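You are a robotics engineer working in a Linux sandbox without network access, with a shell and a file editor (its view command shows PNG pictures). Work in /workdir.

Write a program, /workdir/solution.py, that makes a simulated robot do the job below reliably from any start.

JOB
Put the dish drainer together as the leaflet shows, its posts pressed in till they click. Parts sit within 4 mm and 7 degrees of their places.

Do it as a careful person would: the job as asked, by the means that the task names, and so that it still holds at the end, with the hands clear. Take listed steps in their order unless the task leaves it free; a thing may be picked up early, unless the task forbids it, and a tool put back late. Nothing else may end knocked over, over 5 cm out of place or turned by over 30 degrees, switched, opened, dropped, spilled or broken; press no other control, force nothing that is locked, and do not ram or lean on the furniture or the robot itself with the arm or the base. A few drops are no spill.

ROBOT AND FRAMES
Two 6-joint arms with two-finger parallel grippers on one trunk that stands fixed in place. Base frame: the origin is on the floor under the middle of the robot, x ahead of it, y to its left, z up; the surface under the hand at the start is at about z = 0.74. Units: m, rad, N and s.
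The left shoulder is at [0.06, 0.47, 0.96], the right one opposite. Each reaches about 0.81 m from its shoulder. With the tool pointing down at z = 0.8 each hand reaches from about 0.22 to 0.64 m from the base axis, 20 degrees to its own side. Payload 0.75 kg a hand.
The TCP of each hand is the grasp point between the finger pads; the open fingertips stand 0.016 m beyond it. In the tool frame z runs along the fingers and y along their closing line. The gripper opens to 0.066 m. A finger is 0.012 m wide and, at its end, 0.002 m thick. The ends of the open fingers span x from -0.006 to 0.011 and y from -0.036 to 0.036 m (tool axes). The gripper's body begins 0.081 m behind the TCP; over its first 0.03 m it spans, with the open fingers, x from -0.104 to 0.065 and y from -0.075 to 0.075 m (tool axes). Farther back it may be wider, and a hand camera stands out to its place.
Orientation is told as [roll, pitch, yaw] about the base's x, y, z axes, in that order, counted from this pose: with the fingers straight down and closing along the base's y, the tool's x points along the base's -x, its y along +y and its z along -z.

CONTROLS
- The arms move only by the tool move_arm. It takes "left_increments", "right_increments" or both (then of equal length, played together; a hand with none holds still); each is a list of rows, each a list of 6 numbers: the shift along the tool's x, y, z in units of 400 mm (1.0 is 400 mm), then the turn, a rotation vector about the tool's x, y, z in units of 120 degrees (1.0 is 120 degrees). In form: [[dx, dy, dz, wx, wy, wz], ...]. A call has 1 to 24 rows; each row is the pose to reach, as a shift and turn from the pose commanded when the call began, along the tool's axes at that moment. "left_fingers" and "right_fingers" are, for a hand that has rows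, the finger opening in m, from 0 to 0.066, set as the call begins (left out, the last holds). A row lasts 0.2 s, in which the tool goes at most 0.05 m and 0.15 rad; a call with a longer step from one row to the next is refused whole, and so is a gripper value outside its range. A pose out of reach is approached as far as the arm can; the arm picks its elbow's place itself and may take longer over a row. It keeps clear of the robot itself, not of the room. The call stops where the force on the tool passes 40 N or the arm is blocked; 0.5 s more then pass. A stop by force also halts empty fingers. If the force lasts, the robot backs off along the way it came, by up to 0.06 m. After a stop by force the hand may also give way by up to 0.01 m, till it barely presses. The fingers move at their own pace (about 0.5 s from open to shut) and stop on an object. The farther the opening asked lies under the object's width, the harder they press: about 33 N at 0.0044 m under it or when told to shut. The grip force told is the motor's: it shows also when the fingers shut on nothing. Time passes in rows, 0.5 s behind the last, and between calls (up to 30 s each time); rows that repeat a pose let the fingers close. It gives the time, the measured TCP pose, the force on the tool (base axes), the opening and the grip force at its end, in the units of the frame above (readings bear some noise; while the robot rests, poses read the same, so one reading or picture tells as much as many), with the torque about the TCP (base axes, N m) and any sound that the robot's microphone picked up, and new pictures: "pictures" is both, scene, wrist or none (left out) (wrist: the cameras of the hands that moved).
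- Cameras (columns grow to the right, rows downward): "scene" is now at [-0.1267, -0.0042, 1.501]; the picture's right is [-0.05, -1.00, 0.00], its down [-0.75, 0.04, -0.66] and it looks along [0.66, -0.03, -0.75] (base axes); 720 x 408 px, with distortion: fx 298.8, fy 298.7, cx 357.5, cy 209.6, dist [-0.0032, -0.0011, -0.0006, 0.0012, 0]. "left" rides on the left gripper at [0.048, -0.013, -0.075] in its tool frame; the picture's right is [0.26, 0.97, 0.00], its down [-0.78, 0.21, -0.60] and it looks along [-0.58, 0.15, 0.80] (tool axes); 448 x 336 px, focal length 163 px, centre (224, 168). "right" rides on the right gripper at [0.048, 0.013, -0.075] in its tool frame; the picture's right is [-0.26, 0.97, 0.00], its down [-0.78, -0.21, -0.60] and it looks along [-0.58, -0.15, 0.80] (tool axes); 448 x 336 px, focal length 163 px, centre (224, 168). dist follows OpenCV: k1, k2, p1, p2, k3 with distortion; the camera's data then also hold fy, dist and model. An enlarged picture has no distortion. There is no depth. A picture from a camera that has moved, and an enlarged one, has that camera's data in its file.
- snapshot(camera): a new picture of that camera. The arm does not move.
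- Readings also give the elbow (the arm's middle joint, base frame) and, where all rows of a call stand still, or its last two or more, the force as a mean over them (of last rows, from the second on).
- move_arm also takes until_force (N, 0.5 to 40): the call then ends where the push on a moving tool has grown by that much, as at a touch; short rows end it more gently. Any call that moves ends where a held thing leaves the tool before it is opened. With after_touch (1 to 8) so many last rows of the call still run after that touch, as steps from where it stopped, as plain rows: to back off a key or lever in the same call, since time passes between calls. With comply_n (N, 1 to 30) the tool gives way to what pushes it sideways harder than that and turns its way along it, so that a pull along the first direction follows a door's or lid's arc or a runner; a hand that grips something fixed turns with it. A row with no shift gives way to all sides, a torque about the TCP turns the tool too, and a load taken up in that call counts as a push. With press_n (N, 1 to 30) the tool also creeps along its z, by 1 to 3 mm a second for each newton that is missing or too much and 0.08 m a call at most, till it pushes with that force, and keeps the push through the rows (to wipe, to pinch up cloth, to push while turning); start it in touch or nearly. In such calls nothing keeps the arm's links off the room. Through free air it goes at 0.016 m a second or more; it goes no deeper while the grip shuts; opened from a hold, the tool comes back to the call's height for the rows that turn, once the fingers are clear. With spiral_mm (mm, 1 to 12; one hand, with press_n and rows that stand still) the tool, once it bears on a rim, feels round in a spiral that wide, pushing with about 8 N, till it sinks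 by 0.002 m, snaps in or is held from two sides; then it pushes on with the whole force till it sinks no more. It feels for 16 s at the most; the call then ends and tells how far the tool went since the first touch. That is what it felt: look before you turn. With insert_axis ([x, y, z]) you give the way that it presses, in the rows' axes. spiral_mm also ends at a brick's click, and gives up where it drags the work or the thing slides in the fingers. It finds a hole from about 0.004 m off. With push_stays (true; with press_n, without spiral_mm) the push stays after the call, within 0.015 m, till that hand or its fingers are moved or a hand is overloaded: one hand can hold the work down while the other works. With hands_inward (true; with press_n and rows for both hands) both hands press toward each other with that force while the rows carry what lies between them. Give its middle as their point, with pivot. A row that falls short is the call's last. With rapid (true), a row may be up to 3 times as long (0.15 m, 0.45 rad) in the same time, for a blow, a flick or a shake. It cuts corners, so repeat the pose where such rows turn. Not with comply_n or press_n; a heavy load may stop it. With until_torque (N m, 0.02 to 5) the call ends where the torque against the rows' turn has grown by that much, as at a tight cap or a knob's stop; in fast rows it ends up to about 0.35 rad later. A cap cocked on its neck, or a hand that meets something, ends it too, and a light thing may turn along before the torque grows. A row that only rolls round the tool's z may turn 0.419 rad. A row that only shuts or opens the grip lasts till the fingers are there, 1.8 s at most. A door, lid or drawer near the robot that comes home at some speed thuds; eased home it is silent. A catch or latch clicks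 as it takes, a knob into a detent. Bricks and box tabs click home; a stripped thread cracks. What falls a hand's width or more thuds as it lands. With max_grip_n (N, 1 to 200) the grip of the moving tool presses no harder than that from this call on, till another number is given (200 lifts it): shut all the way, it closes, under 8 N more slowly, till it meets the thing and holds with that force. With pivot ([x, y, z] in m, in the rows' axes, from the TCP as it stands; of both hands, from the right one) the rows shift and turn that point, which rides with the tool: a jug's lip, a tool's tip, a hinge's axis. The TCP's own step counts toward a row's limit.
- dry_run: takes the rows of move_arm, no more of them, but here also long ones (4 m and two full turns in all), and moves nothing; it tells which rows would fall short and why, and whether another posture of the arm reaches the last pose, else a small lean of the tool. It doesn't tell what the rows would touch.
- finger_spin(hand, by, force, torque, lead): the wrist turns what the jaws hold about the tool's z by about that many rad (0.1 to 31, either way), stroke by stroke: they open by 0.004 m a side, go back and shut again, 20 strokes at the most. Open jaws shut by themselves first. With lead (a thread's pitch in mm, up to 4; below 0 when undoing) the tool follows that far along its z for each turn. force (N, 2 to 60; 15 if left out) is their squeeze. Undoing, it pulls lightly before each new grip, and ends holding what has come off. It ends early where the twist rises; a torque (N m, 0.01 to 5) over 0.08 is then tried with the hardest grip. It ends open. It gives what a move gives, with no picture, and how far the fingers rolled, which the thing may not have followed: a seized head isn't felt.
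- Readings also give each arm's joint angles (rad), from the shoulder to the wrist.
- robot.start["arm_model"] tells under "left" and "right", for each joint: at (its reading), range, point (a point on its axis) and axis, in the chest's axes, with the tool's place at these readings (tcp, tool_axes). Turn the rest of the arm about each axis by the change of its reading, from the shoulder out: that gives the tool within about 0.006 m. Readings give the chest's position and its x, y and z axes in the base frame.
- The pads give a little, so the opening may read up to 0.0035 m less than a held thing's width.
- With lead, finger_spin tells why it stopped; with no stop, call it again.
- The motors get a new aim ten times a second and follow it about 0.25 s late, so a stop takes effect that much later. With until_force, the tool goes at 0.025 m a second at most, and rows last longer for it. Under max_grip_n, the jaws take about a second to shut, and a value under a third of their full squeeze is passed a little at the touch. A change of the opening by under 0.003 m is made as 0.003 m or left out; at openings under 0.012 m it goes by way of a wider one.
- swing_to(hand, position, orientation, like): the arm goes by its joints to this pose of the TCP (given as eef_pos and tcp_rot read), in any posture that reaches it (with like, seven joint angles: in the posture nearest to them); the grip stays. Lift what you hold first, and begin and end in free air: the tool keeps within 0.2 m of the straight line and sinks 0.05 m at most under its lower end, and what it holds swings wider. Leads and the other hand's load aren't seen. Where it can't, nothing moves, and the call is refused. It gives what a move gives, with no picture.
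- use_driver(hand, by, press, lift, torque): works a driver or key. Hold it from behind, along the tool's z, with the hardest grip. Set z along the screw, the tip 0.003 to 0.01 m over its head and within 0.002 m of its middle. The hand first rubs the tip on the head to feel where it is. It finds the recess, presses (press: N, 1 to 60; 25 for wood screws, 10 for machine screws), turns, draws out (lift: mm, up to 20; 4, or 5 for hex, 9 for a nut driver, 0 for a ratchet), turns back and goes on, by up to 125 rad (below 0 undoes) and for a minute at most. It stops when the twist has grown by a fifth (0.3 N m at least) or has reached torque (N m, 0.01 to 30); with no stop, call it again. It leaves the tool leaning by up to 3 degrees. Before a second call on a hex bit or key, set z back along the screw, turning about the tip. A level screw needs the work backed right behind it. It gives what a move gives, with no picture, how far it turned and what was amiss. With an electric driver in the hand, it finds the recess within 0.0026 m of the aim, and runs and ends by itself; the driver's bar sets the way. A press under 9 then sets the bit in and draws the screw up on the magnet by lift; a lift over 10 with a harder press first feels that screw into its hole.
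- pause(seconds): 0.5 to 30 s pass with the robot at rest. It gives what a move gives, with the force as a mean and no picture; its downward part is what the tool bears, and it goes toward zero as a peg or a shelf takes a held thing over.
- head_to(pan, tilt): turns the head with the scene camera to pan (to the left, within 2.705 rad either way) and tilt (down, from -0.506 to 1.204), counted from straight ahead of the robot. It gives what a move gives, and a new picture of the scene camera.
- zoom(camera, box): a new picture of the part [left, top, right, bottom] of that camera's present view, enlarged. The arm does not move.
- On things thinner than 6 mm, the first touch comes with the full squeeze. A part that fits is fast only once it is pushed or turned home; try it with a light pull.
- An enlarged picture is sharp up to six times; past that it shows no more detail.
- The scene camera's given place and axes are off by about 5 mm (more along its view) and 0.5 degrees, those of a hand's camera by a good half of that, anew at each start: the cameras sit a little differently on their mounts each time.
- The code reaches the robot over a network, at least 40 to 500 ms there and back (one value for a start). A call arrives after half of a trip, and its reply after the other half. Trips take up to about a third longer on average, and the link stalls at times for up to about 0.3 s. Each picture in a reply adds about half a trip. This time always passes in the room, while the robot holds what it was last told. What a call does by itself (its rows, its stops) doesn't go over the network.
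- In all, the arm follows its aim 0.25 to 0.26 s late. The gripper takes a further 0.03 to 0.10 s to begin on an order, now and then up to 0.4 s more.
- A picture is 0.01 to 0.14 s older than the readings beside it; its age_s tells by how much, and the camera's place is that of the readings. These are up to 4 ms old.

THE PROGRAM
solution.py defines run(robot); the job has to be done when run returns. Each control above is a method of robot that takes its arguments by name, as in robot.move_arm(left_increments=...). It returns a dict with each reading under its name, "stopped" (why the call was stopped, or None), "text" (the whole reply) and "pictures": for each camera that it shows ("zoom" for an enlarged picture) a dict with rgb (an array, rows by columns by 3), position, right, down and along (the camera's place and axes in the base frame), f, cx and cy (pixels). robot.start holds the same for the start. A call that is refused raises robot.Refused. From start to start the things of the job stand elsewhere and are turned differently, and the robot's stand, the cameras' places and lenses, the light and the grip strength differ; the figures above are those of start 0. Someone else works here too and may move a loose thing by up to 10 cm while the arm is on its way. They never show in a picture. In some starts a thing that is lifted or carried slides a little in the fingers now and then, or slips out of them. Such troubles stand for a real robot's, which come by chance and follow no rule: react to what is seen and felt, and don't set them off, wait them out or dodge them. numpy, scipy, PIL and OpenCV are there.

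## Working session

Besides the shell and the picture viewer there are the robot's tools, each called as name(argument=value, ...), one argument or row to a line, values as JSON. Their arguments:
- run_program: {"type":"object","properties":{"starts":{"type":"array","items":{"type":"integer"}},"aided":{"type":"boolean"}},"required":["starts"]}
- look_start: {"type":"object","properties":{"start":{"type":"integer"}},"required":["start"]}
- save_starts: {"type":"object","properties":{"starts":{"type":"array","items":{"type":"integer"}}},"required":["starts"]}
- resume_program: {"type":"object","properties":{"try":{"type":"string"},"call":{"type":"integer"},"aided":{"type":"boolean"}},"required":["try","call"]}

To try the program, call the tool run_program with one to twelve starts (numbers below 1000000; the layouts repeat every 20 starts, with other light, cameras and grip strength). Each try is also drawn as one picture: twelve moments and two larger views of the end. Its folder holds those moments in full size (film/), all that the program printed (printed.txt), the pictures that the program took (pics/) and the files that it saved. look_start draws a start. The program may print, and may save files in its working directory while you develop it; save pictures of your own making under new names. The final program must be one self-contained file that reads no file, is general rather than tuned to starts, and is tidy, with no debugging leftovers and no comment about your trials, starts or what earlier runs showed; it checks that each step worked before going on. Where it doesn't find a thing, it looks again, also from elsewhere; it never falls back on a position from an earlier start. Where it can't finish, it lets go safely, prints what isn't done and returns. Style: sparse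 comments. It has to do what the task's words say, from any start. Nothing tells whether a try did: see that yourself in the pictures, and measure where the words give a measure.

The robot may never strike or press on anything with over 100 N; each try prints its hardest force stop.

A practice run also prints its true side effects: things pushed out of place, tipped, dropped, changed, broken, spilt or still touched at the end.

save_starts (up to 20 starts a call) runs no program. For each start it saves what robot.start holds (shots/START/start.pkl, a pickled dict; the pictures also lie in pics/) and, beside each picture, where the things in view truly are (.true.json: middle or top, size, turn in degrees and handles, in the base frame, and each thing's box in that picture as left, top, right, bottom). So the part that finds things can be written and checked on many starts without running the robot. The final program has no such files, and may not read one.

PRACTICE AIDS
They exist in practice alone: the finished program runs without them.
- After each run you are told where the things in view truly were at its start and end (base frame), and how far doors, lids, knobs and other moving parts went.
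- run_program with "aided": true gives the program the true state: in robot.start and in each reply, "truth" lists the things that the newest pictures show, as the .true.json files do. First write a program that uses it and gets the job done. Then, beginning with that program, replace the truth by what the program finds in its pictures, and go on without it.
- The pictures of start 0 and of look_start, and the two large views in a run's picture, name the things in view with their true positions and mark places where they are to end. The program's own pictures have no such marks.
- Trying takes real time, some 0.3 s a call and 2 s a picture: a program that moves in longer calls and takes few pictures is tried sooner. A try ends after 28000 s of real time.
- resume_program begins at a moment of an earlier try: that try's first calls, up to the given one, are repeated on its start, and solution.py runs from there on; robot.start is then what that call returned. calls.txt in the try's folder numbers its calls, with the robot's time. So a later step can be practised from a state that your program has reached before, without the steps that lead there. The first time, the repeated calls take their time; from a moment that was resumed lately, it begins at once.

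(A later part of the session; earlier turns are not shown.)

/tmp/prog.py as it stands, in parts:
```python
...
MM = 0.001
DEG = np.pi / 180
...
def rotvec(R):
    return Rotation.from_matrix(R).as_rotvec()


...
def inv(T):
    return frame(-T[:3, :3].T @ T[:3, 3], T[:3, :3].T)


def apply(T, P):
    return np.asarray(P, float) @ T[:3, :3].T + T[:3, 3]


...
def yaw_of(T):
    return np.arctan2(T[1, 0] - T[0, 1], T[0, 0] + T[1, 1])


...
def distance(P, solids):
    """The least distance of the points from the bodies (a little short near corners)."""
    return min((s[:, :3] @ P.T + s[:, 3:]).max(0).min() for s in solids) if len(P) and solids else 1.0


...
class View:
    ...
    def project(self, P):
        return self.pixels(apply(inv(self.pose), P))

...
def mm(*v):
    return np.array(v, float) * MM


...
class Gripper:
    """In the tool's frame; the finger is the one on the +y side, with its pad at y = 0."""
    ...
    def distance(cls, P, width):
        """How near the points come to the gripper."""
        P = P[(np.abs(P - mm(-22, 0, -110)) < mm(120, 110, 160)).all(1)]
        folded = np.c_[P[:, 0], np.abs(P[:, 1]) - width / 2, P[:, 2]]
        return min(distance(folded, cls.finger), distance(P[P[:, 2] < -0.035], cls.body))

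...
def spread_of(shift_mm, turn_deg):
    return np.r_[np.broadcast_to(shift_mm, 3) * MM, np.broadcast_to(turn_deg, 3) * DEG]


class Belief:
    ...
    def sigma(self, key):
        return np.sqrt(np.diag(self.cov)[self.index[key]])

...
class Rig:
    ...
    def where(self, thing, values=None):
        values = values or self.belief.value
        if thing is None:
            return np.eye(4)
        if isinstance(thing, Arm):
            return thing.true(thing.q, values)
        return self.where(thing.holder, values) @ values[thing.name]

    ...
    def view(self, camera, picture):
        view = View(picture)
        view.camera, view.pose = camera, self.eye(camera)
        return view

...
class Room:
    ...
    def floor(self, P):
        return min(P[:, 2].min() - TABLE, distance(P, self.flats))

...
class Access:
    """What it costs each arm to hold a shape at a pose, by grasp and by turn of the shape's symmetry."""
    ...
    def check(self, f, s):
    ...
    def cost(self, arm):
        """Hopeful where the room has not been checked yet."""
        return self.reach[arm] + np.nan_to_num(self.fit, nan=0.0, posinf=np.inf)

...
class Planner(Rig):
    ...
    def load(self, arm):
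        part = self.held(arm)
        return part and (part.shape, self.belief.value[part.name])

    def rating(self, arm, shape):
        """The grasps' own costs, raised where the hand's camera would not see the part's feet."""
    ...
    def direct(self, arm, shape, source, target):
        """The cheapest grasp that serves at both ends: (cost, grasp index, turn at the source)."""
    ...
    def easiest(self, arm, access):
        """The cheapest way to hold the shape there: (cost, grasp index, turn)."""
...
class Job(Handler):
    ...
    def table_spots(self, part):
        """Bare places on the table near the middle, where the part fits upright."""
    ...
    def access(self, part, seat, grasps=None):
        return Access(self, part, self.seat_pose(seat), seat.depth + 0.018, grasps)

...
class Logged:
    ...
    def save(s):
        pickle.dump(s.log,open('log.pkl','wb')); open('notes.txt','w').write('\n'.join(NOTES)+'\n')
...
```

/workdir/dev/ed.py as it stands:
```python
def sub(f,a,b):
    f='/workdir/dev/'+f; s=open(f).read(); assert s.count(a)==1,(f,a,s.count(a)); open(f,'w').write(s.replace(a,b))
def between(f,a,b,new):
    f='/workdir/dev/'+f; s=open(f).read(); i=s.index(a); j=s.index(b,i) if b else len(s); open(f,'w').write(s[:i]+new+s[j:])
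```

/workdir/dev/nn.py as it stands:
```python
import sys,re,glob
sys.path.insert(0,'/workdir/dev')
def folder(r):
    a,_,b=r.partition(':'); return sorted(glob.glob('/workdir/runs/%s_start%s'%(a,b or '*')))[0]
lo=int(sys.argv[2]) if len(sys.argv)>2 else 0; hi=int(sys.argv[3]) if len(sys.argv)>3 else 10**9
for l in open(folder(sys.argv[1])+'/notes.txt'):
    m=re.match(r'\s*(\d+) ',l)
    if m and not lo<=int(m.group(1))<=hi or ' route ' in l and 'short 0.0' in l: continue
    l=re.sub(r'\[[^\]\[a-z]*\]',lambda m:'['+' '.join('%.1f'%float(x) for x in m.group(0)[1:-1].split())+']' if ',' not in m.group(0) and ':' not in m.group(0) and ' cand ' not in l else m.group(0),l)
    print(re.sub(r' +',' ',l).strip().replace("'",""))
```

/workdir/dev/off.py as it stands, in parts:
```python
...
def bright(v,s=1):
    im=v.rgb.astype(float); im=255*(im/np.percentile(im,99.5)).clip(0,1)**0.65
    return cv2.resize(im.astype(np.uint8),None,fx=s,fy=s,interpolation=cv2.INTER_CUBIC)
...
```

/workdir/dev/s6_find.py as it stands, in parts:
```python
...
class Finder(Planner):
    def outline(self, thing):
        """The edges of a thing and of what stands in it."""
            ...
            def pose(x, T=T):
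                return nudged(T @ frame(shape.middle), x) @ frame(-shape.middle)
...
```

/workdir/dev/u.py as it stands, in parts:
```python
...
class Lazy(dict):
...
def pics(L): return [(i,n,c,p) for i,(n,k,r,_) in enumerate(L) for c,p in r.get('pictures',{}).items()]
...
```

run_program(
  starts=[20,27,24,29,35,38,25,33],
)

```text
start 20: the program ran to its end; ended at 1466 s after 986 calls; force stops 0; side effects: none; picture: runs/023_start20/film.png
truly, at the start (base frame, m): drainer base middle [0.516, 0.033, 0.753], turned -90.0 degrees; plate hoop middle [0.51, 0.425, 0.794], turned -90.0 degrees; plate hoop middle [0.51, 0.389, 0.794], turned -90.0 degrees; plate hoop middle [0.51, 0.353, 0.794], turned -90.0 degrees; plate hoop middle [0.51, 0.317, 0.794], turned -90.0 degrees; plate hoop middle [0.51, 0.281, 0.794], turned -90.0 degrees; plate hoop middle [0.51, 0.245, 0.794], turned -90.0 degrees; teal cutlery cup middle [0.494, -0.403, 0.789], turned 165.0 degrees; cup divider middle [0.487, -0.183, 0.8], turned -90.0 degrees; cup divider middle [0.435, -0.183, 0.8], turned -90.0 degrees; yellow sponge dish middle [0.488, -0.268, 0.763], turned -90.0 degrees; teal glass post middle [0.592, -0.185, 0.807], turned -90.0 degrees; teal glass post middle [0.592, -0.241, 0.807], turned -90.0 degrees; teal glass post middle [0.593, -0.297, 0.807], turned -90.0 degrees; teal glass post middle [0.593, -0.353, 0.807], turned -90.0 degrees; post board middle [0.508, -0.271, 0.754], turned -90.0 degrees
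truly, at the end (base frame, m): drainer base middle [0.516, 0.033, 0.753], turned -91.0 degrees; plate hoop middle [0.485, 0.176, 0.792], turned -90.0 degrees; plate hoop middle [0.485, 0.146, 0.792], turned -90.0 degrees; plate hoop middle [0.485, 0.116, 0.792], turned -90.0 degrees; plate hoop middle [0.485, 0.086, 0.792], turned -90.0 degrees; plate hoop middle [0.484, 0.056, 0.792], turned -91.0 degrees; plate hoop middle [0.484, 0.026, 0.792], turned -91.0 degrees; teal cutlery cup middle [0.483, -0.09, 0.788], turned -91.0 degrees; cup divider middle [0.5, -0.09, 0.802], turned -91.0 degrees; cup divider middle [0.466, -0.09, 0.802], turned -91.0 degrees; yellow sponge dish middle [0.484, -0.022, 0.761], turned -91.0 degrees; teal glass post middle [0.591, 0.158, 0.806], turned -9.0 degrees; teal glass post middle [0.59, 0.074, 0.806], turned 20.0 degrees; teal glass post middle [0.59, -0.01, 0.806], turned 11.0 degrees; teal glass post middle [0.589, -0.094, 0.806], turned -82.0 degrees; hoop board middle [0.509, 0.333, 0.758], turned -90.0 degrees
 107 PLACED hoop 1 [ 1.05 -0.22  0.48]
 163 PLACED hoop 2 [ 0.45 -0.32  0.18]
 221 PLACED hoop 3 [ 0.56 -0.16  0.2 ]
 277 PLACED hoop 4 [0.95 0.24 0.65]
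 331 PLACED hoop 5 [0.4  0.25 0.27]
 388 PLACED hoop 6 [ 0.72 -0.13  0.77]
 437 PLACED sponge dish [ 0.55 -0.26  0.36]
 477 PLACED cutlery cup [ 0.49 -0.33  0.64]
 544 PLACED divider 2 [0.36 0.22 0.3 ]
 609 PLACED divider 1 [0.57 0.13 0.25]
 670 PLACED post 1 [0.29 0.81 0.04]
 730 PLACED post 1 [ 0.2  -0.05  0.44]
 781 PLACED post 2 [0.43 0.65 0.04]
 840 PLACED post 2 [ 0.19 -0.44  0.23]
 909 PLACED post 3 [ 0.38 -0.54  0.16]
 967 PLACED post 4 [0.39 0.38 0.45]
 986 cpu 83 calls 987

start 27: the program ran to its end; ended at 704 s after 460 calls; force stops 0; side effects: none; picture: runs/023_start27/film.png
truly, at the start (base frame, m): drainer base middle [0.399, 0.122, 0.753], turned 96.0 degrees; plate hoop middle [0.409, 0.527, 0.794], turned -90.0 degrees; plate hoop middle [0.409, 0.491, 0.794], turned -90.0 degrees; plate hoop middle [0.41, 0.455, 0.794], turned -90.0 degrees; plate hoop middle [0.41, 0.419, 0.794], turned -90.0 degrees; plate hoop middle [0.41, 0.383, 0.794], turned -90.0 degrees; plate hoop middle [0.41, 0.347, 0.794], turned -90.0 degrees; teal cutlery cup middle [0.418, -0.318, 0.789], turned -167.0 degrees; cup divider middle [0.414, -0.101, 0.8], turned -90.0 degrees; cup divider middle [0.362, -0.101, 0.8], turned -90.0 degrees; yellow sponge dish middle [0.356, -0.199, 0.763], turned 87.0 degrees; teal glass post middle [0.519, -0.103, 0.807], turned -90.0 degrees; teal glass post middle [0.519, -0.159, 0.807], turned -90.0 degrees; teal glass post middle [0.519, -0.215, 0.807], turned -90.0 degrees; teal glass post middle [0.519, -0.271, 0.807], turned -90.0 degrees; post board middle [0.434, -0.189, 0.754], turned -90.0 degrees
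truly, at the end (base frame, m): drainer base middle [0.4, 0.123, 0.753], turned 96.0 degrees; plate hoop middle [0.431, 0.133, 0.792], turned 96.0 degrees; plate hoop middle [0.434, 0.103, 0.792], turned 95.0 degrees; plate hoop middle [0.437, 0.073, 0.792], turned 96.0 degrees; plate hoop middle [0.44, 0.043, 0.792], turned 96.0 degrees; plate hoop middle [0.442, 0.013, 0.792], turned 95.0 degrees; plate hoop middle [0.445, -0.017, 0.792], turned 96.0 degrees; teal cutlery cup middle [0.418, -0.318, 0.789], turned -167.0 degrees; cup divider middle [0.414, -0.101, 0.8], turned -90.0 degrees; cup divider middle [0.362, -0.101, 0.8], turned -90.0 degrees; yellow sponge dish middle [0.356, -0.199, 0.763], turned 87.0 degrees; teal glass post middle [0.519, -0.103, 0.807], turned -90.0 degrees; teal glass post middle [0.519, -0.159, 0.807], turned -90.0 degrees; teal glass post middle [0.519, -0.215, 0.807], turned -90.0 degrees; teal glass post middle [0.519, -0.271, 0.807], turned -90.0 degrees; hoop board middle [0.409, 0.437, 0.758], turned -90.0 degrees
  88 PLACED hoop 1 [ 0.37 -0.31  0.12]
 143 PLACED hoop 2 [ 3.62 -0.34  1.61]
 201 PLACED hoop 3 [1.03 0.28 0.28]
 258 PLACED hoop 4 [0.76 0.   0.09]
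 315 PLACED hoop 5 [1.06 0.07 0.29]
 354 PLACED hoop 6 [0.44 0.54 0.65]
 354 TROUBLE the hoop 6 binds in its seat
 422 PLACED hoop 6 [ 0.34 -0.16  0.26]
 425 TROUBLE no hand can bring the sponge dish to its place
 436 TROUBLE no hand can bring the sponge dish to its place
 444 TROUBLE no hand can bring the sponge dish to its place
 452 TROUBLE no hand can bring the sponge dish to its place
 460 TROUBLE no hand can bring the sponge dish to its place
 460 ERROR ne 2063, in run | File "solution.py", line 2043, in main | File "solution.py", line 2011, in assemble | File "solution.py", line 1998, in fill | File "solution.py", line 1959, in advance | File "solution.py", line 1912, in fetch | <run_path>.Trouble: no hand can bring the sponge dish to its place | 
 460 cpu 56 calls 461

start 24: the program ran to its end; ended at 1244 s after 923 calls; force stops 0; side effects: none; picture: runs/023_start24/film.png
truly, at the start (base frame, m): drainer base middle [0.49, 0.016, 0.753], turned -88.0 degrees; plate hoop middle [0.446, 0.423, 0.794], turned -84.0 degrees; plate hoop middle [0.45, 0.388, 0.794], turned -84.0 degrees; plate hoop middle [0.453, 0.352, 0.794], turned -84.0 degrees; plate hoop middle [0.457, 0.316, 0.794], turned -84.0 degrees; plate hoop middle [0.461, 0.28, 0.794], turned -84.0 degrees; plate hoop middle [0.464, 0.244, 0.794], turned -84.0 degrees; teal cutlery cup middle [0.407, -0.425, 0.788], turned -140.0 degrees; cup divider middle [0.44, -0.205, 0.8], turned -92.0 degrees; cup divider middle [0.388, -0.203, 0.8], turned -92.0 degrees; yellow sponge dish middle [0.438, -0.29, 0.763], turned -92.0 degrees; teal glass post middle [0.545, -0.211, 0.807], turned -92.0 degrees; teal glass post middle [0.543, -0.267, 0.807], turned -92.0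 degrees; teal glass post middle [0.542, -0.323, 0.807], turned -92.0 degrees; teal glass post middle [0.54, -0.379, 0.807], turned -92.0 degrees; hoop board middle [0.455, 0.334, 0.758], turned -84.0 degrees
truly, at the end (base frame, m): drainer base middle [0.49, 0.016, 0.753], turned -88.0 degrees; plate hoop middle [0.453, 0.158, 0.792], turned 92.0 degrees; plate hoop middle [0.454, 0.128, 0.792], turned 92.0 degrees; plate hoop middle [0.455, 0.098, 0.792], turned 92.0 degrees; plate hoop middle [0.457, 0.068, 0.792], turned 92.0 degrees; plate hoop middle [0.458, 0.038, 0.792], turned -88.0 degrees; plate hoop middle [0.459, 0.008, 0.792], turned 92.0 degrees; teal cutlery cup middle [0.463, -0.109, 0.788], turned -88.0 degrees; cup divider middle [0.48, -0.107, 0.802], turned 92.0 degrees; cup divider middle [0.446, -0.109, 0.802], turned 92.0 degrees; yellow sponge dish middle [0.46, -0.041, 0.761], turned -88.0 degrees; teal glass post middle [0.559, 0.144, 0.806], turned -47.0 degrees; teal glass post middle [0.562, 0.061, 0.806], turned 35.0 degrees; teal glass post middle [0.566, -0.023, 0.806], turned 39.0 degrees; teal glass post middle [0.569, -0.107, 0.806], turned -66.0 degrees; hoop board middle [0.457, 0.334, 0.758], turned -84.0 degrees
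  89 TROUBLE the hoop 1 is not seen in its place
 157 PLACED hoop 2 [1.44 1.74 0.6 ]
 214 PLACED hoop 3 [ 0.32 -0.02  0.07]
 271 PLACED hoop 4 [0.27 0.16 0.27]
 331 PLACED hoop 5 [0.27 0.41 0.38]
 391 PLACED hoop 6 [0.26 0.01 0.43]
 439 PLACED sponge dish [ 0.2  -0.28  0.58]
 484 PLACED cutlery cup [0.51 0.02 0.19]
 545 PLACED divider 2 [0.45 0.49 0.16]
 605 PLACED divider 1 [0.37 0.2  0.25]
 682 PLACED post 1 [0.28 0.82 0.3 ]
 736 PLACED post 1 [0.61 0.55 0.19]
 787 PLACED post 2 [0.88 0.32 0.07]
 845 PLACED post 3 [0.52 0.43 0.1 ]
 903 PLACED post 4 [0.44 0.66 0.44]
 923 cpu 86 calls 924

start 29: the program ran to its end; ended at 1195 s after 870 calls; force stops 0; side effects: none; picture: runs/023_start29/film.png
truly, at the start (base frame, m): drainer base middle [0.437, 0.06, 0.753], turned -179.0 degrees; plate hoop middle [0.407, 0.455, 0.794], turned -62.0 degrees; plate hoop middle [0.424, 0.423, 0.794], turned -62.0 degrees; plate hoop middle [0.441, 0.391, 0.794], turned -62.0 degrees; plate hoop middle [0.458, 0.36, 0.794], turned -62.0 degrees; plate hoop middle [0.475, 0.328, 0.794], turned -62.0 degrees; plate hoop middle [0.492, 0.296, 0.794], turned -62.0 degrees; teal cutlery cup middle [0.4, -0.346, 0.79], turned 65.0 degrees; cup divider middle [0.448, -0.151, 0.8], turned -91.0 degrees; cup divider middle [0.396, -0.15, 0.8], turned -91.0 degrees; yellow sponge dish middle [0.339, -0.247, 0.762], turned 102.0 degrees; teal glass post middle [0.553, -0.157, 0.807], turned -91.0 degrees; teal glass post middle [0.551, -0.213, 0.807], turned -91.0 degrees; teal glass post middle [0.55, -0.269, 0.807], turned -91.0 degrees; teal glass post middle [0.549, -0.325, 0.807], turned -91.0 degrees; hoop board middle [0.449, 0.375, 0.758], turned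 -62.0 degrees
truly, at the end (base frame, m): drainer base middle [0.436, 0.059, 0.753], turned -179.0 degrees; plate hoop middle [0.428, 0.091, 0.792], turned -179.0 degrees; plate hoop middle [0.459, 0.091, 0.792], turned 1.0 degrees; plate hoop middle [0.488, 0.092, 0.792], turned 1.0 degrees; plate hoop middle [0.518, 0.092, 0.792], turned 1.0 degrees; plate hoop middle [0.548, 0.093, 0.792], turned 1.0 degrees; plate hoop middle [0.578, 0.093, 0.792], turned -179.0 degrees; teal cutlery cup middle [0.312, 0.09, 0.788], turned 1.0 degrees; cup divider middle [0.312, 0.107, 0.802], turned -179.0 degrees; cup divider middle [0.313, 0.074, 0.802], turned 1.0 degrees; yellow sponge dish middle [0.379, 0.091, 0.761], turned 0.0 degrees; teal glass post middle [0.563, -0.013, 0.806], turned -48.0 degrees; teal glass post middle [0.479, -0.014, 0.806], turned -39.0 degrees; teal glass post middle [0.395, -0.015, 0.806], turned 177.0 degrees; teal glass post middle [0.311, -0.016, 0.806], turned -51.0 degrees; hoop board middle [0.45, 0.374, 0.758], turned -61.0 degrees
  85 PLACED hoop 1 [ 0.3  -0.37  0.18]
 144 PLACED hoop 2 [ 0.44 -0.16  1.81]
 213 PLACED hoop 3 [ 0.34 -0.34  0.3 ]
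 272 PLACED hoop 4 [ 0.62 -0.1   1.6 ]
 328 PLACED hoop 5 [ 0.36 -0.05  0.49]
 385 PLACED hoop 6 [ 0.51 -0.07  0.22]
 429 PLACED sponge dish [ 0.82 -0.12  0.35]
 474 PLACED cutlery cup [0.54 0.42 0.17]
 549 PLACED divider 2 [0.51 0.06 0.21]
 612 PLACED divider 1 [0.43 0.2  0.41]
 670 PLACED post 1 [0.42 0.58 0.36]
 725 PLACED post 2 [0.51 0.24 0.11]
 784 TROUBLE the post 3 is not seen in its place
 850 PLACED post 4 [ 0.45 -0.53  0.24]
 870 cpu 80 calls 871

start 35: the program ran to its end; ended at 1699 s after 1014 calls; force stops 0; side effects: none; picture: runs/023_start35/film.png
truly, at the start (base frame, m): drainer base middle [0.496, 0.015, 0.753], turned -90.0 degrees; plate hoop middle [0.42, 0.426, 0.794], turned -84.0 degrees; plate hoop middle [0.424, 0.391, 0.794], turned -84.0 degrees; plate hoop middle [0.428, 0.355, 0.794], turned -84.0 degrees; plate hoop middle [0.432, 0.319, 0.794], turned -84.0 degrees; plate hoop middle [0.436, 0.283, 0.794], turned -84.0 degrees; plate hoop middle [0.44, 0.247, 0.794], turned -84.0 degrees; teal cutlery cup middle [0.399, -0.401, 0.79], turned -2.0 degrees; cup divider middle [0.442, -0.21, 0.8], turned -86.0 degrees; cup divider middle [0.39, -0.214, 0.8], turned -86.0 degrees; yellow sponge dish middle [0.495, -0.313, 0.763], turned 166.0 degrees; teal glass post middle [0.547, -0.205, 0.807], turned -86.0 degrees; teal glass post middle [0.551, -0.261, 0.807], turned -86.0 degrees; teal glass post middle [0.555, -0.317, 0.807], turned -86.0 degrees; teal glass post middle [0.559, -0.372, 0.807], turned -86.0 degrees; post board middle [0.468, -0.296, 0.754], turned -86.0 degrees
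truly, at the end (base frame, m): drainer base middle [0.496, 0.015, 0.753], turned -90.0 degrees; plate hoop middle [0.463, 0.158, 0.792], turned 91.0 degrees; plate hoop middle [0.464, 0.128, 0.792], turned 90.0 degrees; plate hoop middle [0.464, 0.098, 0.792], turned 91.0 degrees; plate hoop middle [0.464, 0.068, 0.792], turned 91.0 degrees; plate hoop middle [0.464, 0.038, 0.792], turned 90.0 degrees; plate hoop middle [0.465, 0.006, 0.792], turned 90.0 degrees; teal cutlery cup middle [0.466, -0.108, 0.788], turned 91.0 degrees; cup divider middle [0.483, -0.108, 0.802], turned 91.0 degrees; cup divider middle [0.448, -0.109, 0.802], turned -89.0 degrees; yellow sponge dish middle [0.465, -0.041, 0.761], turned 90.0 degrees; teal glass post middle [0.569, 0.142, 0.806], turned -39.0 degrees; teal glass post middle [0.57, 0.058, 0.806], turned 40.0 degrees; teal glass post middle [0.571, -0.026, 0.806], turned 41.0 degrees; teal glass post middle [0.571, -0.11, 0.806], turned -63.0 degrees; hoop board middle [0.429, 0.334, 0.758], turned -84.0 degrees
  88 PLACED hoop 1 [0.32 0.38 2.65]
 155 PLACED hoop 2 [ 1.03 -0.47  0.77]
 214 PLACED hoop 3 [ 0.62 -0.58  0.32]
 275 PLACED hoop 4 [ 0.75 -0.24  0.26]
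 335 PLACED hoop 5 [ 0.41 -0.32  0.34]
 397 PLACED hoop 6 [ 0.62 -0.65  0.44]
 442 PLACED sponge dish [ 1.52 -0.    0.79]
 486 PLACED cutlery cup [ 0.81 -1.18  0.3 ]
 546 PLACED divider 2 [0.27 0.94 0.21]
 622 PLACED divider 1 [0.45 0.38 0.22]
 674 PLACED post 1 [0.09 0.9  0.22]
 693 TROUBLE the hand did not get hold of the post 1
 756 PLACED post 1 [0.3  0.14 0.11]
 814 PLACED post 2 [ 0.18 -0.07  0.24]
 873 PLACED post 3 [ 0.14 -0.21  0.14]
 928 PLACED post 4 [ 4.   -0.27  1.71]
 995 PLACED post 4 [ 0.3  -0.09  0.22]
1014 cpu 86 calls 1015

start 38: the program ran to its end; ended at 862 s after 520 calls; force stops 0; side effects: none; picture: runs/023_start38/film.png
truly, at the start (base frame, m): drainer base middle [0.399, 0.018, 0.753], turned -98.0 degrees; plate hoop middle [0.41, 0.425, 0.794], turned -90.0 degrees; plate hoop middle [0.41, 0.389, 0.794], turned -90.0 degrees; plate hoop middle [0.41, 0.353, 0.794], turned -90.0 degrees; plate hoop middle [0.41, 0.317, 0.794], turned -90.0 degrees; plate hoop middle [0.41, 0.281, 0.794], turned -90.0 degrees; plate hoop middle [0.41, 0.245, 0.794], turned -90.0 degrees; teal cutlery cup middle [0.421, -0.419, 0.79], turned 149.0 degrees; cup divider middle [0.401, -0.232, 0.8], turned -90.0 degrees; cup divider middle [0.349, -0.232, 0.8], turned -90.0 degrees; yellow sponge dish middle [0.444, -0.253, 0.763], turned -177.0 degrees; teal glass post middle [0.506, -0.235, 0.807], turned -90.0 degrees; teal glass post middle [0.507, -0.291, 0.807], turned -90.0 degrees; teal glass post middle [0.507, -0.347, 0.807], turned -90.0 degrees; teal glass post middle [0.507, -0.403, 0.807], turned -90.0 degrees; hoop board middle [0.41, 0.335, 0.758], turned -90.0 degrees
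truly, at the end (base frame, m): drainer base middle [0.399, 0.018, 0.753], turned -98.0 degrees; plate hoop middle [0.388, 0.164, 0.792], turned 82.0 degrees; plate hoop middle [0.384, 0.134, 0.792], turned 82.0 degrees; plate hoop middle [0.38, 0.104, 0.792], turned 82.0 degrees; plate hoop middle [0.375, 0.075, 0.792], turned 82.0 degrees; plate hoop middle [0.371, 0.045, 0.792], turned 82.0 degrees; plate hoop middle [0.367, 0.016, 0.792], turned 82.0 degrees; teal cutlery cup middle [0.421, -0.419, 0.79], turned 149.0 degrees; cup divider middle [0.401, -0.232, 0.8], turned -90.0 degrees; cup divider middle [0.349, -0.232, 0.8], turned -90.0 degrees; yellow sponge dish middle [0.444, -0.253, 0.763], turned -177.0 degrees; teal glass post middle [0.506, -0.235, 0.807], turned -90.0 degrees; teal glass post middle [0.507, -0.291, 0.807], turned -90.0 degrees; teal glass post middle [0.507, -0.347, 0.807], turned -90.0 degrees; teal glass post middle [0.507, -0.403, 0.807], turned -90.0 degrees; hoop board middle [0.412, 0.333, 0.758], turned -91.0 degrees
  88 PLACED hoop 1 [ 7.49 -1.31  4.66]
 143 PLACED hoop 1 [ 0.73 -0.33  0.32]
 201 PLACED hoop 2 [ 1.88 -0.35  0.37]
 304 PLACED hoop 3 [ 0.68 -0.07  0.27]
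 365 PLACED hoop 4 [ 0.95 -0.19  1.8 ]
 426 PLACED hoop 5 [ 0.68 -0.    0.39]
 482 PLACED hoop 6 [ 0.38 -0.69  1.12]
 485 TROUBLE no hand can bring the sponge dish to its place
 496 TROUBLE no hand can bring the sponge dish to its place
 504 TROUBLE no hand can bring the sponge dish to its place
 512 TROUBLE no hand can bring the sponge dish to its place
 520 TROUBLE no hand can bring the sponge dish to its place
 520 ERROR ne 2063, in run | File "solution.py", line 2043, in main | File "solution.py", line 2011, in assemble | File "solution.py", line 1998, in fill | File "solution.py", line 1959, in advance | File "solution.py", line 1912, in fetch | <run_path>.Trouble: no hand can bring the sponge dish to its place | 
 520 cpu 60 calls 521

start 25: the program ran to its end; ended at 1399 s after 1054 calls; force stops 0; side effects: none; picture: runs/023_start25/film.png
truly, at the start (base frame, m): drainer base middle [0.439, 0.104, 0.753], turned -88.0 degrees; plate hoop middle [0.459, 0.524, 0.794], turned -98.0 degrees; plate hoop middle [0.454, 0.489, 0.794], turned -98.0 degrees; plate hoop middle [0.449, 0.453, 0.794], turned -98.0 degrees; plate hoop middle [0.444, 0.417, 0.794], turned -98.0 degrees; plate hoop middle [0.439, 0.382, 0.794], turned -98.0 degrees; plate hoop middle [0.434, 0.346, 0.794], turned -98.0 degrees; teal cutlery cup middle [0.417, -0.339, 0.788], turned -8.0 degrees; cup divider middle [0.44, -0.117, 0.8], turned -90.0 degrees; cup divider middle [0.388, -0.117, 0.8], turned -90.0 degrees; yellow sponge dish middle [0.356, -0.216, 0.763], turned 118.0 degrees; teal glass post middle [0.545, -0.12, 0.807], turned -90.0 degrees; teal glass post middle [0.545, -0.176, 0.807], turned -90.0 degrees; teal glass post middle [0.545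, -0.232, 0.807], turned -90.0 degrees; teal glass post middle [0.545, -0.288, 0.807], turned -90.0 degrees; hoop board middle [0.447, 0.435, 0.758], turned -98.0 degrees
truly, at the end (base frame, m): drainer base middle [0.439, 0.105, 0.753], turned -88.0 degrees; plate hoop middle [0.403, 0.247, 0.792], turned -88.0 degrees; plate hoop middle [0.404, 0.217, 0.792], turned -88.0 degrees; plate hoop middle [0.405, 0.187, 0.792], turned -88.0 degrees; plate hoop middle [0.406, 0.157, 0.792], turned -88.0 degrees; plate hoop middle [0.407, 0.127, 0.792], turned -88.0 degrees; plate hoop middle [0.408, 0.097, 0.792], turned -88.0 degrees; teal cutlery cup middle [0.412, -0.019, 0.788], turned 92.0 degrees; cup divider middle [0.429, -0.018, 0.802], turned -88.0 degrees; cup divider middle [0.395, -0.019, 0.802], turned 92.0 degrees; yellow sponge dish middle [0.41, 0.048, 0.761], turned 92.0 degrees; teal glass post middle [0.509, 0.233, 0.806], turned 73.0 degrees; teal glass post middle [0.512, 0.149, 0.806], turned -19.0 degrees; teal glass post middle [0.515, 0.065, 0.806], turned 24.0 degrees; teal glass post middle [0.517, -0.019, 0.806], turned -48.0 degrees; hoop board middle [0.446, 0.436, 0.758], turned -98.0 degrees
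  90 PLACED hoop 1 [ 0.59 -0.19  0.45]
 148 PLACED hoop 2 [ 0.29 -0.09  0.09]
 203 PLACED hoop 3 [ 0.39 -0.4   0.2 ]
 258 PLACED hoop 4 [ 0.49 -0.31  0.24]
 314 PLACED hoop 5 [ 0.19 -0.29  0.18]
 374 PLACED hoop 6 [ 0.32 -0.58  0.34]
 419 PLACED sponge dish [1.19 0.39 0.2 ]
 463 PLACED cutlery cup [ 1.15 -0.54  0.47]
 525 PLACED divider 2 [0.42 0.51 0.45]
 590 PLACED divider 1 [0.53 0.11 0.13]
 641 PLACED post 1 [0.25 1.13 0.3 ]
 698 PLACED post 1 [0.85 0.46 0.22]
 751 PLACED post 2 [0.09 1.16 0.14]
 813 PLACED post 2 [0.17 0.44 0.31]
 872 PLACED post 3 [0.61 0.56 0.11]
 930 PLACED post 4 [0.18 0.37 0.31]
 977 TROUBLE the cutlery cup cannot be brought to its place
1034 PLACED cutlery cup [ 0.68 -0.13  0.38]
1054 cpu 94 calls 1055

start 33: the program ran to its end; ended at 1442 s after 956 calls; force stops 0; side effects: none; picture: runs/023_start33/film.png
truly, at the start (base frame, m): drainer base middle [0.427, 0.022, 0.753], turned -93.0 degrees; plate hoop middle [0.41, 0.425, 0.794], turned -90.0 degrees; plate hoop middle [0.41, 0.389, 0.794], turned -90.0 degrees; plate hoop middle [0.41, 0.353, 0.794], turned -90.0 degrees; plate hoop middle [0.41, 0.317, 0.794], turned -90.0 degrees; plate hoop middle [0.41, 0.281, 0.794], turned -90.0 degrees; plate hoop middle [0.41, 0.245, 0.794], turned -90.0 degrees; teal cutlery cup middle [0.279, -0.328, 0.786], turned 7.0 degrees; cup divider middle [0.392, -0.251, 0.8], turned -83.0 degrees; cup divider middle [0.341, -0.257, 0.8], turned -83.0 degrees; yellow sponge dish middle [0.402, -0.335, 0.763], turned -83.0 degrees; teal glass post middle [0.497, -0.241, 0.807], turned -83.0 degrees; teal glass post middle [0.504, -0.296, 0.807], turned -83.0 degrees; teal glass post middle [0.51, -0.352, 0.807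], turned -83.0 degrees; teal glass post middle [0.517, -0.408, 0.807], turned -83.0 degrees; hoop board middle [0.41, 0.335, 0.758], turned -90.0 degrees
truly, at the end (base frame, m): drainer base middle [0.427, 0.022, 0.753], turned -93.0 degrees; plate hoop middle [0.403, 0.168, 0.792], turned 87.0 degrees; plate hoop middle [0.402, 0.137, 0.792], turned 87.0 degrees; plate hoop middle [0.4, 0.107, 0.792], turned -93.0 degrees; plate hoop middle [0.398, 0.078, 0.792], turned 87.0 degrees; plate hoop middle [0.396, 0.047, 0.792], turned 87.0 degrees; plate hoop middle [0.394, 0.017, 0.792], turned 87.0 degrees; teal cutlery cup middle [0.387, -0.1, 0.788], turned -93.0 degrees; cup divider middle [0.404, -0.101, 0.802], turned 86.0 degrees; cup divider middle [0.37, -0.099, 0.802], turned -94.0 degrees; yellow sponge dish middle [0.391, -0.032, 0.761], turned -94.0 degrees; teal glass post middle [0.508, 0.143, 0.806], turned 44.0 degrees; teal glass post middle [0.503, 0.059, 0.806], turned 52.0 degrees; teal glass post middle [0.498, -0.025, 0.806], turned 94.0 degrees; teal glass post middle [0.493, -0.109, 0.806], turned 105.0 degrees; hoop board middle [0.411, 0.334, 0.758], turned -91.0 degrees
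  89 PLACED hoop 1 [ 0.81 -0.01  0.6 ]
 150 PLACED hoop 2 [ 0.17 -0.31  0.16]
 212 PLACED hoop 3 [ 2.42 -1.55  3.48]
 264 PLACED hoop 4 [ 0.24 -0.38  0.41]
 323 PLACED hoop 5 [1.12 0.16 0.65]
 386 PLACED hoop 6 [0.47 0.12 1.74]
 433 PLACED sponge dish [ 0.64 -0.11  0.35]
 475 PLACED cutlery cup [ 1.01 -0.16  0.47]
 532 PLACED divider 2 [1.08 1.42 0.47]
 590 PLACED divider 1 [0.63 0.32 0.28]
 642 PLACED post 1 [0.21 1.52 0.08]
 710 PLACED post 1 [ 0.38 -0.01  0.39]
 770 PLACED post 2 [1.47 0.24 0.34]
 873 PLACED post 3 [0.11 0.04 0.27]
 937 PLACED post 4 [0.09 0.28 0.39]
 956 cpu 88 calls 957
```

```bash
cd /workdir/dev; for s in 20 24 29 35 25 33 27 38; do echo "== $s: $(grep -c snap ../runs/023_start$s/notes.txt) snaps"; grep -E "TEXT|FOUND|POKE|blocked" ../runs/023_start$s/notes.txt | cut -c1-150; done
```

```text
== 20: 4 snaps
 723  TEXT None ['heard: snap']
 833  TEXT None ['heard: snap']
 902  TEXT None ['heard: snap']
 960  TEXT None ['heard: snap']
== 24: 4 snaps
 729  TEXT None ['heard: snap']
 780  TEXT None ['heard: snap']
 838  TEXT None ['heard: snap']
 896  TEXT None ['heard: snap']
== 29: 4 snaps
 663  TEXT None ['heard: snap']
 718  TEXT None ['heard: snap']
 777  TEXT None ['heard: snap']
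 843  TEXT None ['heard: snap']
== 35: 4 snaps
 749  TEXT None ['heard: snap']
 807  TEXT None ['heard: snap']
 866  TEXT None ['heard: snap']
 988  TEXT None ['heard: snap']
== 25: 4 snaps
 691  TEXT None ['heard: snap']
 806  TEXT None ['heard: snap']
 865  TEXT None ['heard: snap']
 923  TEXT None ['heard: snap']
== 33: 4 snaps
 703  TEXT None ['heard: snap']
 763  TEXT None ['heard: snap']
 866  TEXT None ['heard: snap']
 930  TEXT None ['heard: snap']
== 27: 0 snaps
== 38: 0 snaps
```

View /workdir/runs/023_start38/film.png

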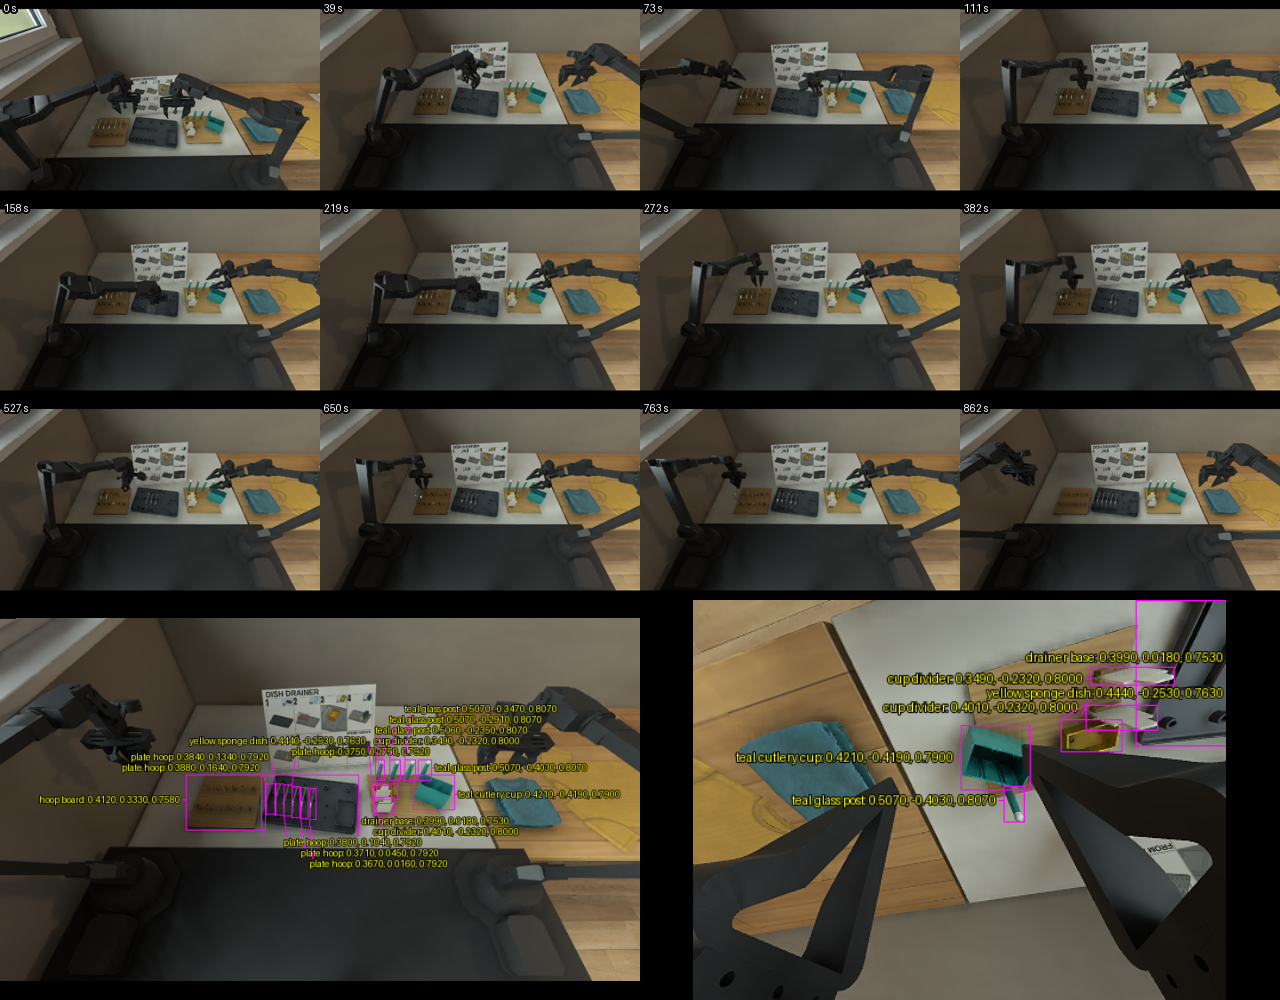

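```bash
cd /workdir/dev; python nn.py 023:38 0 14 | grep -v "cand [bcph]"; python nn.py 023:38 482 497;  cat > st.py <<'E'
from off import *
import off
off.note=lambda *a:None
class U(pickle.Unpickler):
    def persistent_load(s,p): return None if p[0]=='log' else getattr(off,p[1])
def state(run,idx):
    j=U(open(folder(run)+'/state_%d.pkl'%idx,'rb')).load(); new={}
    for t in j.things: t.shape=new.setdefault(id(t.shape),type(t.shape)())
    for a in j.arms.values(): a.ratings={}
    return j
E
cat > f5.py <<'E'
from st import *
import glob
for run in ('023:38','023:27'):
    idx=sorted(int(s.split('_')[-1][:-4]) for s in glob.glob(folder(run)+'/state_*.pkl'))[-2]
    j=state(run,idx); p=j.dish; print(run,idx,j.where(p)[:3,3]*1e3,rotvec(j.where(p)[:3,:3])/DEG,j.belief.sigma(p.name)/spread_of(1,1), 'board',j.where(j.post_board)[:3,3]*1e3)
    src=Access(j,p,j.where(p),0.02); tgt=j.access(p,j.places[p][0])
    for a in j.arms.values(): print(a.name,'src',j.easiest(a,src),'tgt',j.easiest(a,tgt))
    a=j.arms['right']
    for f,g in enumerate(p.shape.grasps):
        for s in range(2):
            if np.isfinite(src.reach[a][f,s]) and run[-2:]=='38':
                T=src.tools[f,s]; cl=[(round(Gripper.distance(apply(inv(T),apply(j.where(th),th.shape.cloud)),g.opening)/MM,1),th.name) for th in j.things if th is not p]; cl.append((round(src.room.floor(apply(T,Gripper.outline(g.opening)))/MM,1),'floor'))
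                src.check(f,s); tgt.check(f,0); tgt.check(f,1)
                if sorted(cl)[0][0]>-3: print(f,s,g.pose[:3,3]/MM,sorted(cl)[:2],src.fit[f,s],tgt.cost(a)[f],j.rating(a,p.shape)[f])
E
python f5.py
```

```text
6 see base [scene] 0 s0.87 n568 x1.2
7 see cutlery cup [scene] 0 s0.88 n343 x0.1
8 see post board [scene] 0 s0.59 n278 x1.9
8 cand sponge dish 0.41 [ 0.45 -0.26 0.75] 3 s0.79 n186 x1.4
8 cand sponge dish 0.41 [ 0.45 -0.26 0.75] 4 s0.77 n177 x0.9
8 cand sponge dish 0.36 [0.47 0.24 0.75] 89 s0.35 n260 x1.8
8 cand sponge dish 0.35 [ 0.5 -0.24 0.75] -3 s0.45 n220 x2.5
8 cand sponge dish 0.35 [ 0.49 -0.37 0.75] 61 s0.35 n175 x2.5
8 cand sponge dish 0.34 [ 0.45 -0.26 0.75] -178 s0.81 n162 x2.4
9 see sponge dish [scene] 0 s0.76 n187 x0.9
10 see hoop board [scene] 0 s0.68 n351 x0.8
11 fingers left s0.87 n66 x0.8
13 see base [left] 0 s0.91 n481 x1.4
482 see hoop 6 [scene, left] 0 s0.71 n137 x1.2
482 PLACED hoop 6 [0.4 -0.7 1.1]
485 TROUBLE no hand can bring the sponge dish to its place
489 see base [scene] 0 s0.73 n421 x0.9
490 see hoop board [scene] 0 s0.75 n351 x1.5
491 see post board [scene] 0 s0.73 n213 x1.5
492 see cutlery cup [scene] 0 s0.89 n290 x0.9
493 see sponge dish [scene] 0 s0.82 n176 x0.6
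496 TROUBLE no hand can bring the sponge dish to its place
497 see base [scene] 0 s0.73 n420 x0.9
023:38 509 [ 447.49 -255.1   749.7 ] [   1.11   -1.69 -176.86] [2.72 2.77 1.38 0.36 0.45 0.39] board [ 425.76 -321.76  739.8 ]
left src (np.float64(inf), np.int64(0), np.int64(0)) tgt (np.float64(0.25920667576835643), np.int64(10), np.int64(0))
right src (np.float64(inf), np.int64(0), np.int64(0)) tgt (np.float64(1.735554954131397e-05), np.int64(8), np.int64(0))
0 1 [23.5   3.19 25.91] [(np.float64(-2.4), 'post 1'), (np.float64(7.8), 'base')] inf [inf inf] inf
2 1 [23.5   1.69 26.43] [(np.float64(-2.7), 'post 1'), (np.float64(3.2), 'divider 2')] inf [0.96  inf] 1.128979591836735
3 1 [23.5   6.54 22.9 ] [(np.float64(-2.7), 'post 1'), (np.float64(3.2), 'divider 2')] inf [inf inf] 1.128979591836735
24 1 [ 1.48 40.5  26.47] [(np.float64(-1.7), 'divider 2'), (np.float64(8.6), 'divider 1')] inf [ inf 0.01] 0.3587755102040815
27 1 [-3.  40.5 26. ] [(np.float64(-0.8), 'post 1'), (np.float64(7.0), 'divider 1')] inf [0.   0.48] 0.3
28 0 [ 4.39 40.5  25.22] [(np.float64(0.9), 'divider 2'), (np.float64(8.0), 'post 2')] inf [0.01  inf] 0.9587755102040815
29 0 [-1.48 40.5  26.47] [(np.float64(0.9), 'divider 2'), (np.float64(9.7), 'post 2')] inf [0.01  inf] 0.3587755102040815
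30 0 [ 5.59 40.5  24.17] [(np.float64(-2.2), 'divider 2'), (np.float64(14.8), 'divider 1')] inf [0.08  inf] 1.1351020408163266
31 0 [ 0.11 40.5  26.62] [(np.float64(-2.2), 'divider 2'), (np.float64(16.0), 'divider 1')] inf [0.08  inf] inf
023:27 449 [ 356.8  -200.05  747.3 ] [-0.07 -0.11 87.36] [2.7  2.65 1.44 0.44 0.29 0.34] board [ 432.47 -188.86  740.05]
left src (np.float64(inf), np.int64(0), np.int64(0)) tgt (np.float64(8.37169648042835e-08), np.int64(9), np.int64(0))
right src (np.float64(0.0009500921720294648), np.int64(9), np.int64(1)) tgt (np.float64(inf), np.int64(0), np.int64(0))
```

```bash
cd /workdir/dev; cat > f6.py <<'E'
from st import *
import glob
run='023:27'; j=state(run,422); L=load(run)
V=[j.view('scene',L[i][2]['pictures']['zoom']) for i in (423,424,425)]
j.overview=lambda:V
p=j.dish; S=j.table_spots(p); print([(s.pose[:2,3].round(3),round(yaw_of(s.pose)/DEG)) for s in S])
tgt=j.access(p,j.places[p][0]); src=Access(j,p,j.where(p),0.02)
for s in S:
    b=j.access(p,s); print([round(j.direct(a,p.shape,b,tgt)[0],2) for a in j.arms.values()],[round(j.direct(a,p.shape,src,b)[0],2) for a in j.arms.values()])
im=bright(V[1],2)
for s in S:
    cv2.polylines(im,[(2*V[1].project(apply(s.pose,mm((25,42,0),(-25,42,0),(-25,-42,0),(25,-42,0))))).astype(np.int32)],True,(255,0,0))
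save('v',im)
E
python f6.py
```

```text
[ WARN:0@0.367] global loadsave.cpp:275 findDecoder imread_('/workdir/runs/023_start27/pics/423_zoom.png'): can't open/read file: check file path/integrity
Traceback (most recent call last):
  File "/workdir/dev/f6.py", line 4, in <module>
    V=[j.view('scene',L[i][2]['pictures']['zoom']) for i in (423,424,425)]
       ~~~~~~^^^^^^^^^^^^^^^^^^^^^^^^^^^^^^^^^^^^^
  File "/tmp/prog.py", line 1110, in view
    view = View(picture)
  File "/tmp/prog.py", line 193, in __init__
    self.rgb = np.asarray(picture["rgb"])
                          ~~~~~~~^^^^^^^
  File "/workdir/dev/u.py", line 18, in __missing__
    assert k=='rgb'; return cv2.imread(s.f)[:,:,::-1].copy()
                            ~~~~~~~~~~~~~~~^^^^^^^^^^
TypeError: 'NoneType' object is not subscriptable
```

View /workdir/pics/v.png

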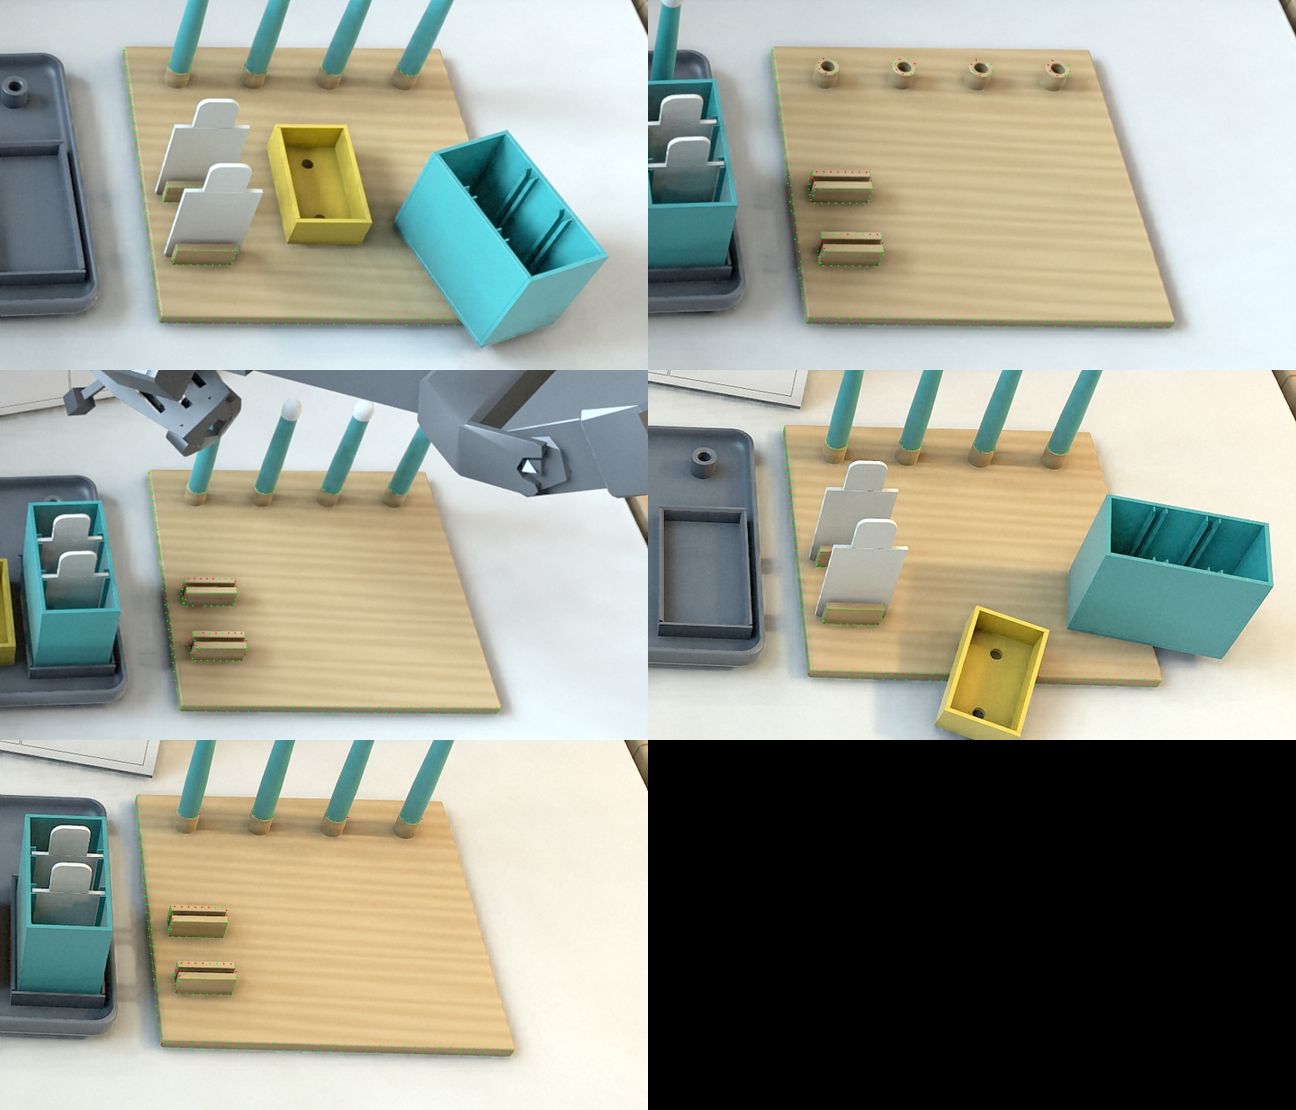

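```bash
cd /workdir/runs/023_start27; ls pics | grep png | tr '\n' ' ' | cut -c1-400; echo; ls pics | grep png | tail -22 | tr '\n' ' '; ls pics | grep -c png; sed -n '1,14p' calls.txt; cd ../../dev; python - <<'E'
from u import *
L=load('023:27'); P=[i for i,n,c,p in pics(L)]; print(len(P),P[:14],P[-22:])
E
```

```text
000_left.png 000_right.png 000_scene.png 002_scene.png 003_zoom.png 004_zoom.png 005_zoom.png 006_zoom.png 008_zoom.png 009_zoom.png 011_zoom.png 012_zoom.png 014_zoom.png 016_zoom.png 019_zoom.png 023_zoom.png 026_zoom.png 029_zoom.png 032_zoom.png 034_zoom.png 038_zoom.png 041_zoom.png 046_zoom.png 047_zoom.png 065_zoom.png 066_zoom.png 072_zoom.png 073_zoom.png 080_zoom.png 081_zoom.png 082_zoo

485_zoom.png 486_zoom.png 487_zoom.png 488_zoom.png 489_zoom.png 490_zoom.png 491_zoom.png 492_zoom.png 493_zoom.png 494_zoom.png 495_zoom.png 497_zoom.png 498_zoom.png 499_zoom.png 500_zoom.png 501_zoom.png 502_zoom.png 503_zoom.png 504_zoom.png 505_zoom.png 506_zoom.png 507_zoom.png 155
1 4.1 s move_arm
2 5.6 s head_to
3 6.0 s zoom
4 6.3 s zoom
5 6.6 s zoom
6 11.1 s zoom
7 15.7 s zoom
8 22.3 s zoom
9 26.3 s zoom
10 32.1 s zoom
11 32.8 s zoom
12 36.5 s move_arm
13 36.7 s zoom
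14 40.9 s move_arm
155 [0, 0, 0, 2, 3, 4, 5, 6, 7, 8, 9, 10, 11, 13] [439, 440, 441, 442, 443, 444, 445, 446, 447, 448, 449, 450, 451, 452, 453, 454, 455, 456, 457, 458, 459, 460]
```

```bash
cd /workdir/dev; python - <<'E'
from ed import *
between('u.py',"    o=0 if","    return L","""    F=sorted(glob.glob(d+'/pics/*.png'),key=lambda f:int(f.split('/')[-1].split('_')[0]))
    for e in L[:0:-1]:
        for c,p in list(e[2].get('pictures',{}).items()):
            f=F.pop(); assert f.endswith(c+'.png')
            if 'rgb' not in p: e[2]['pictures'][c]=Lazy(p,f)
""")
E
python f6.py
```

```text
[]
```

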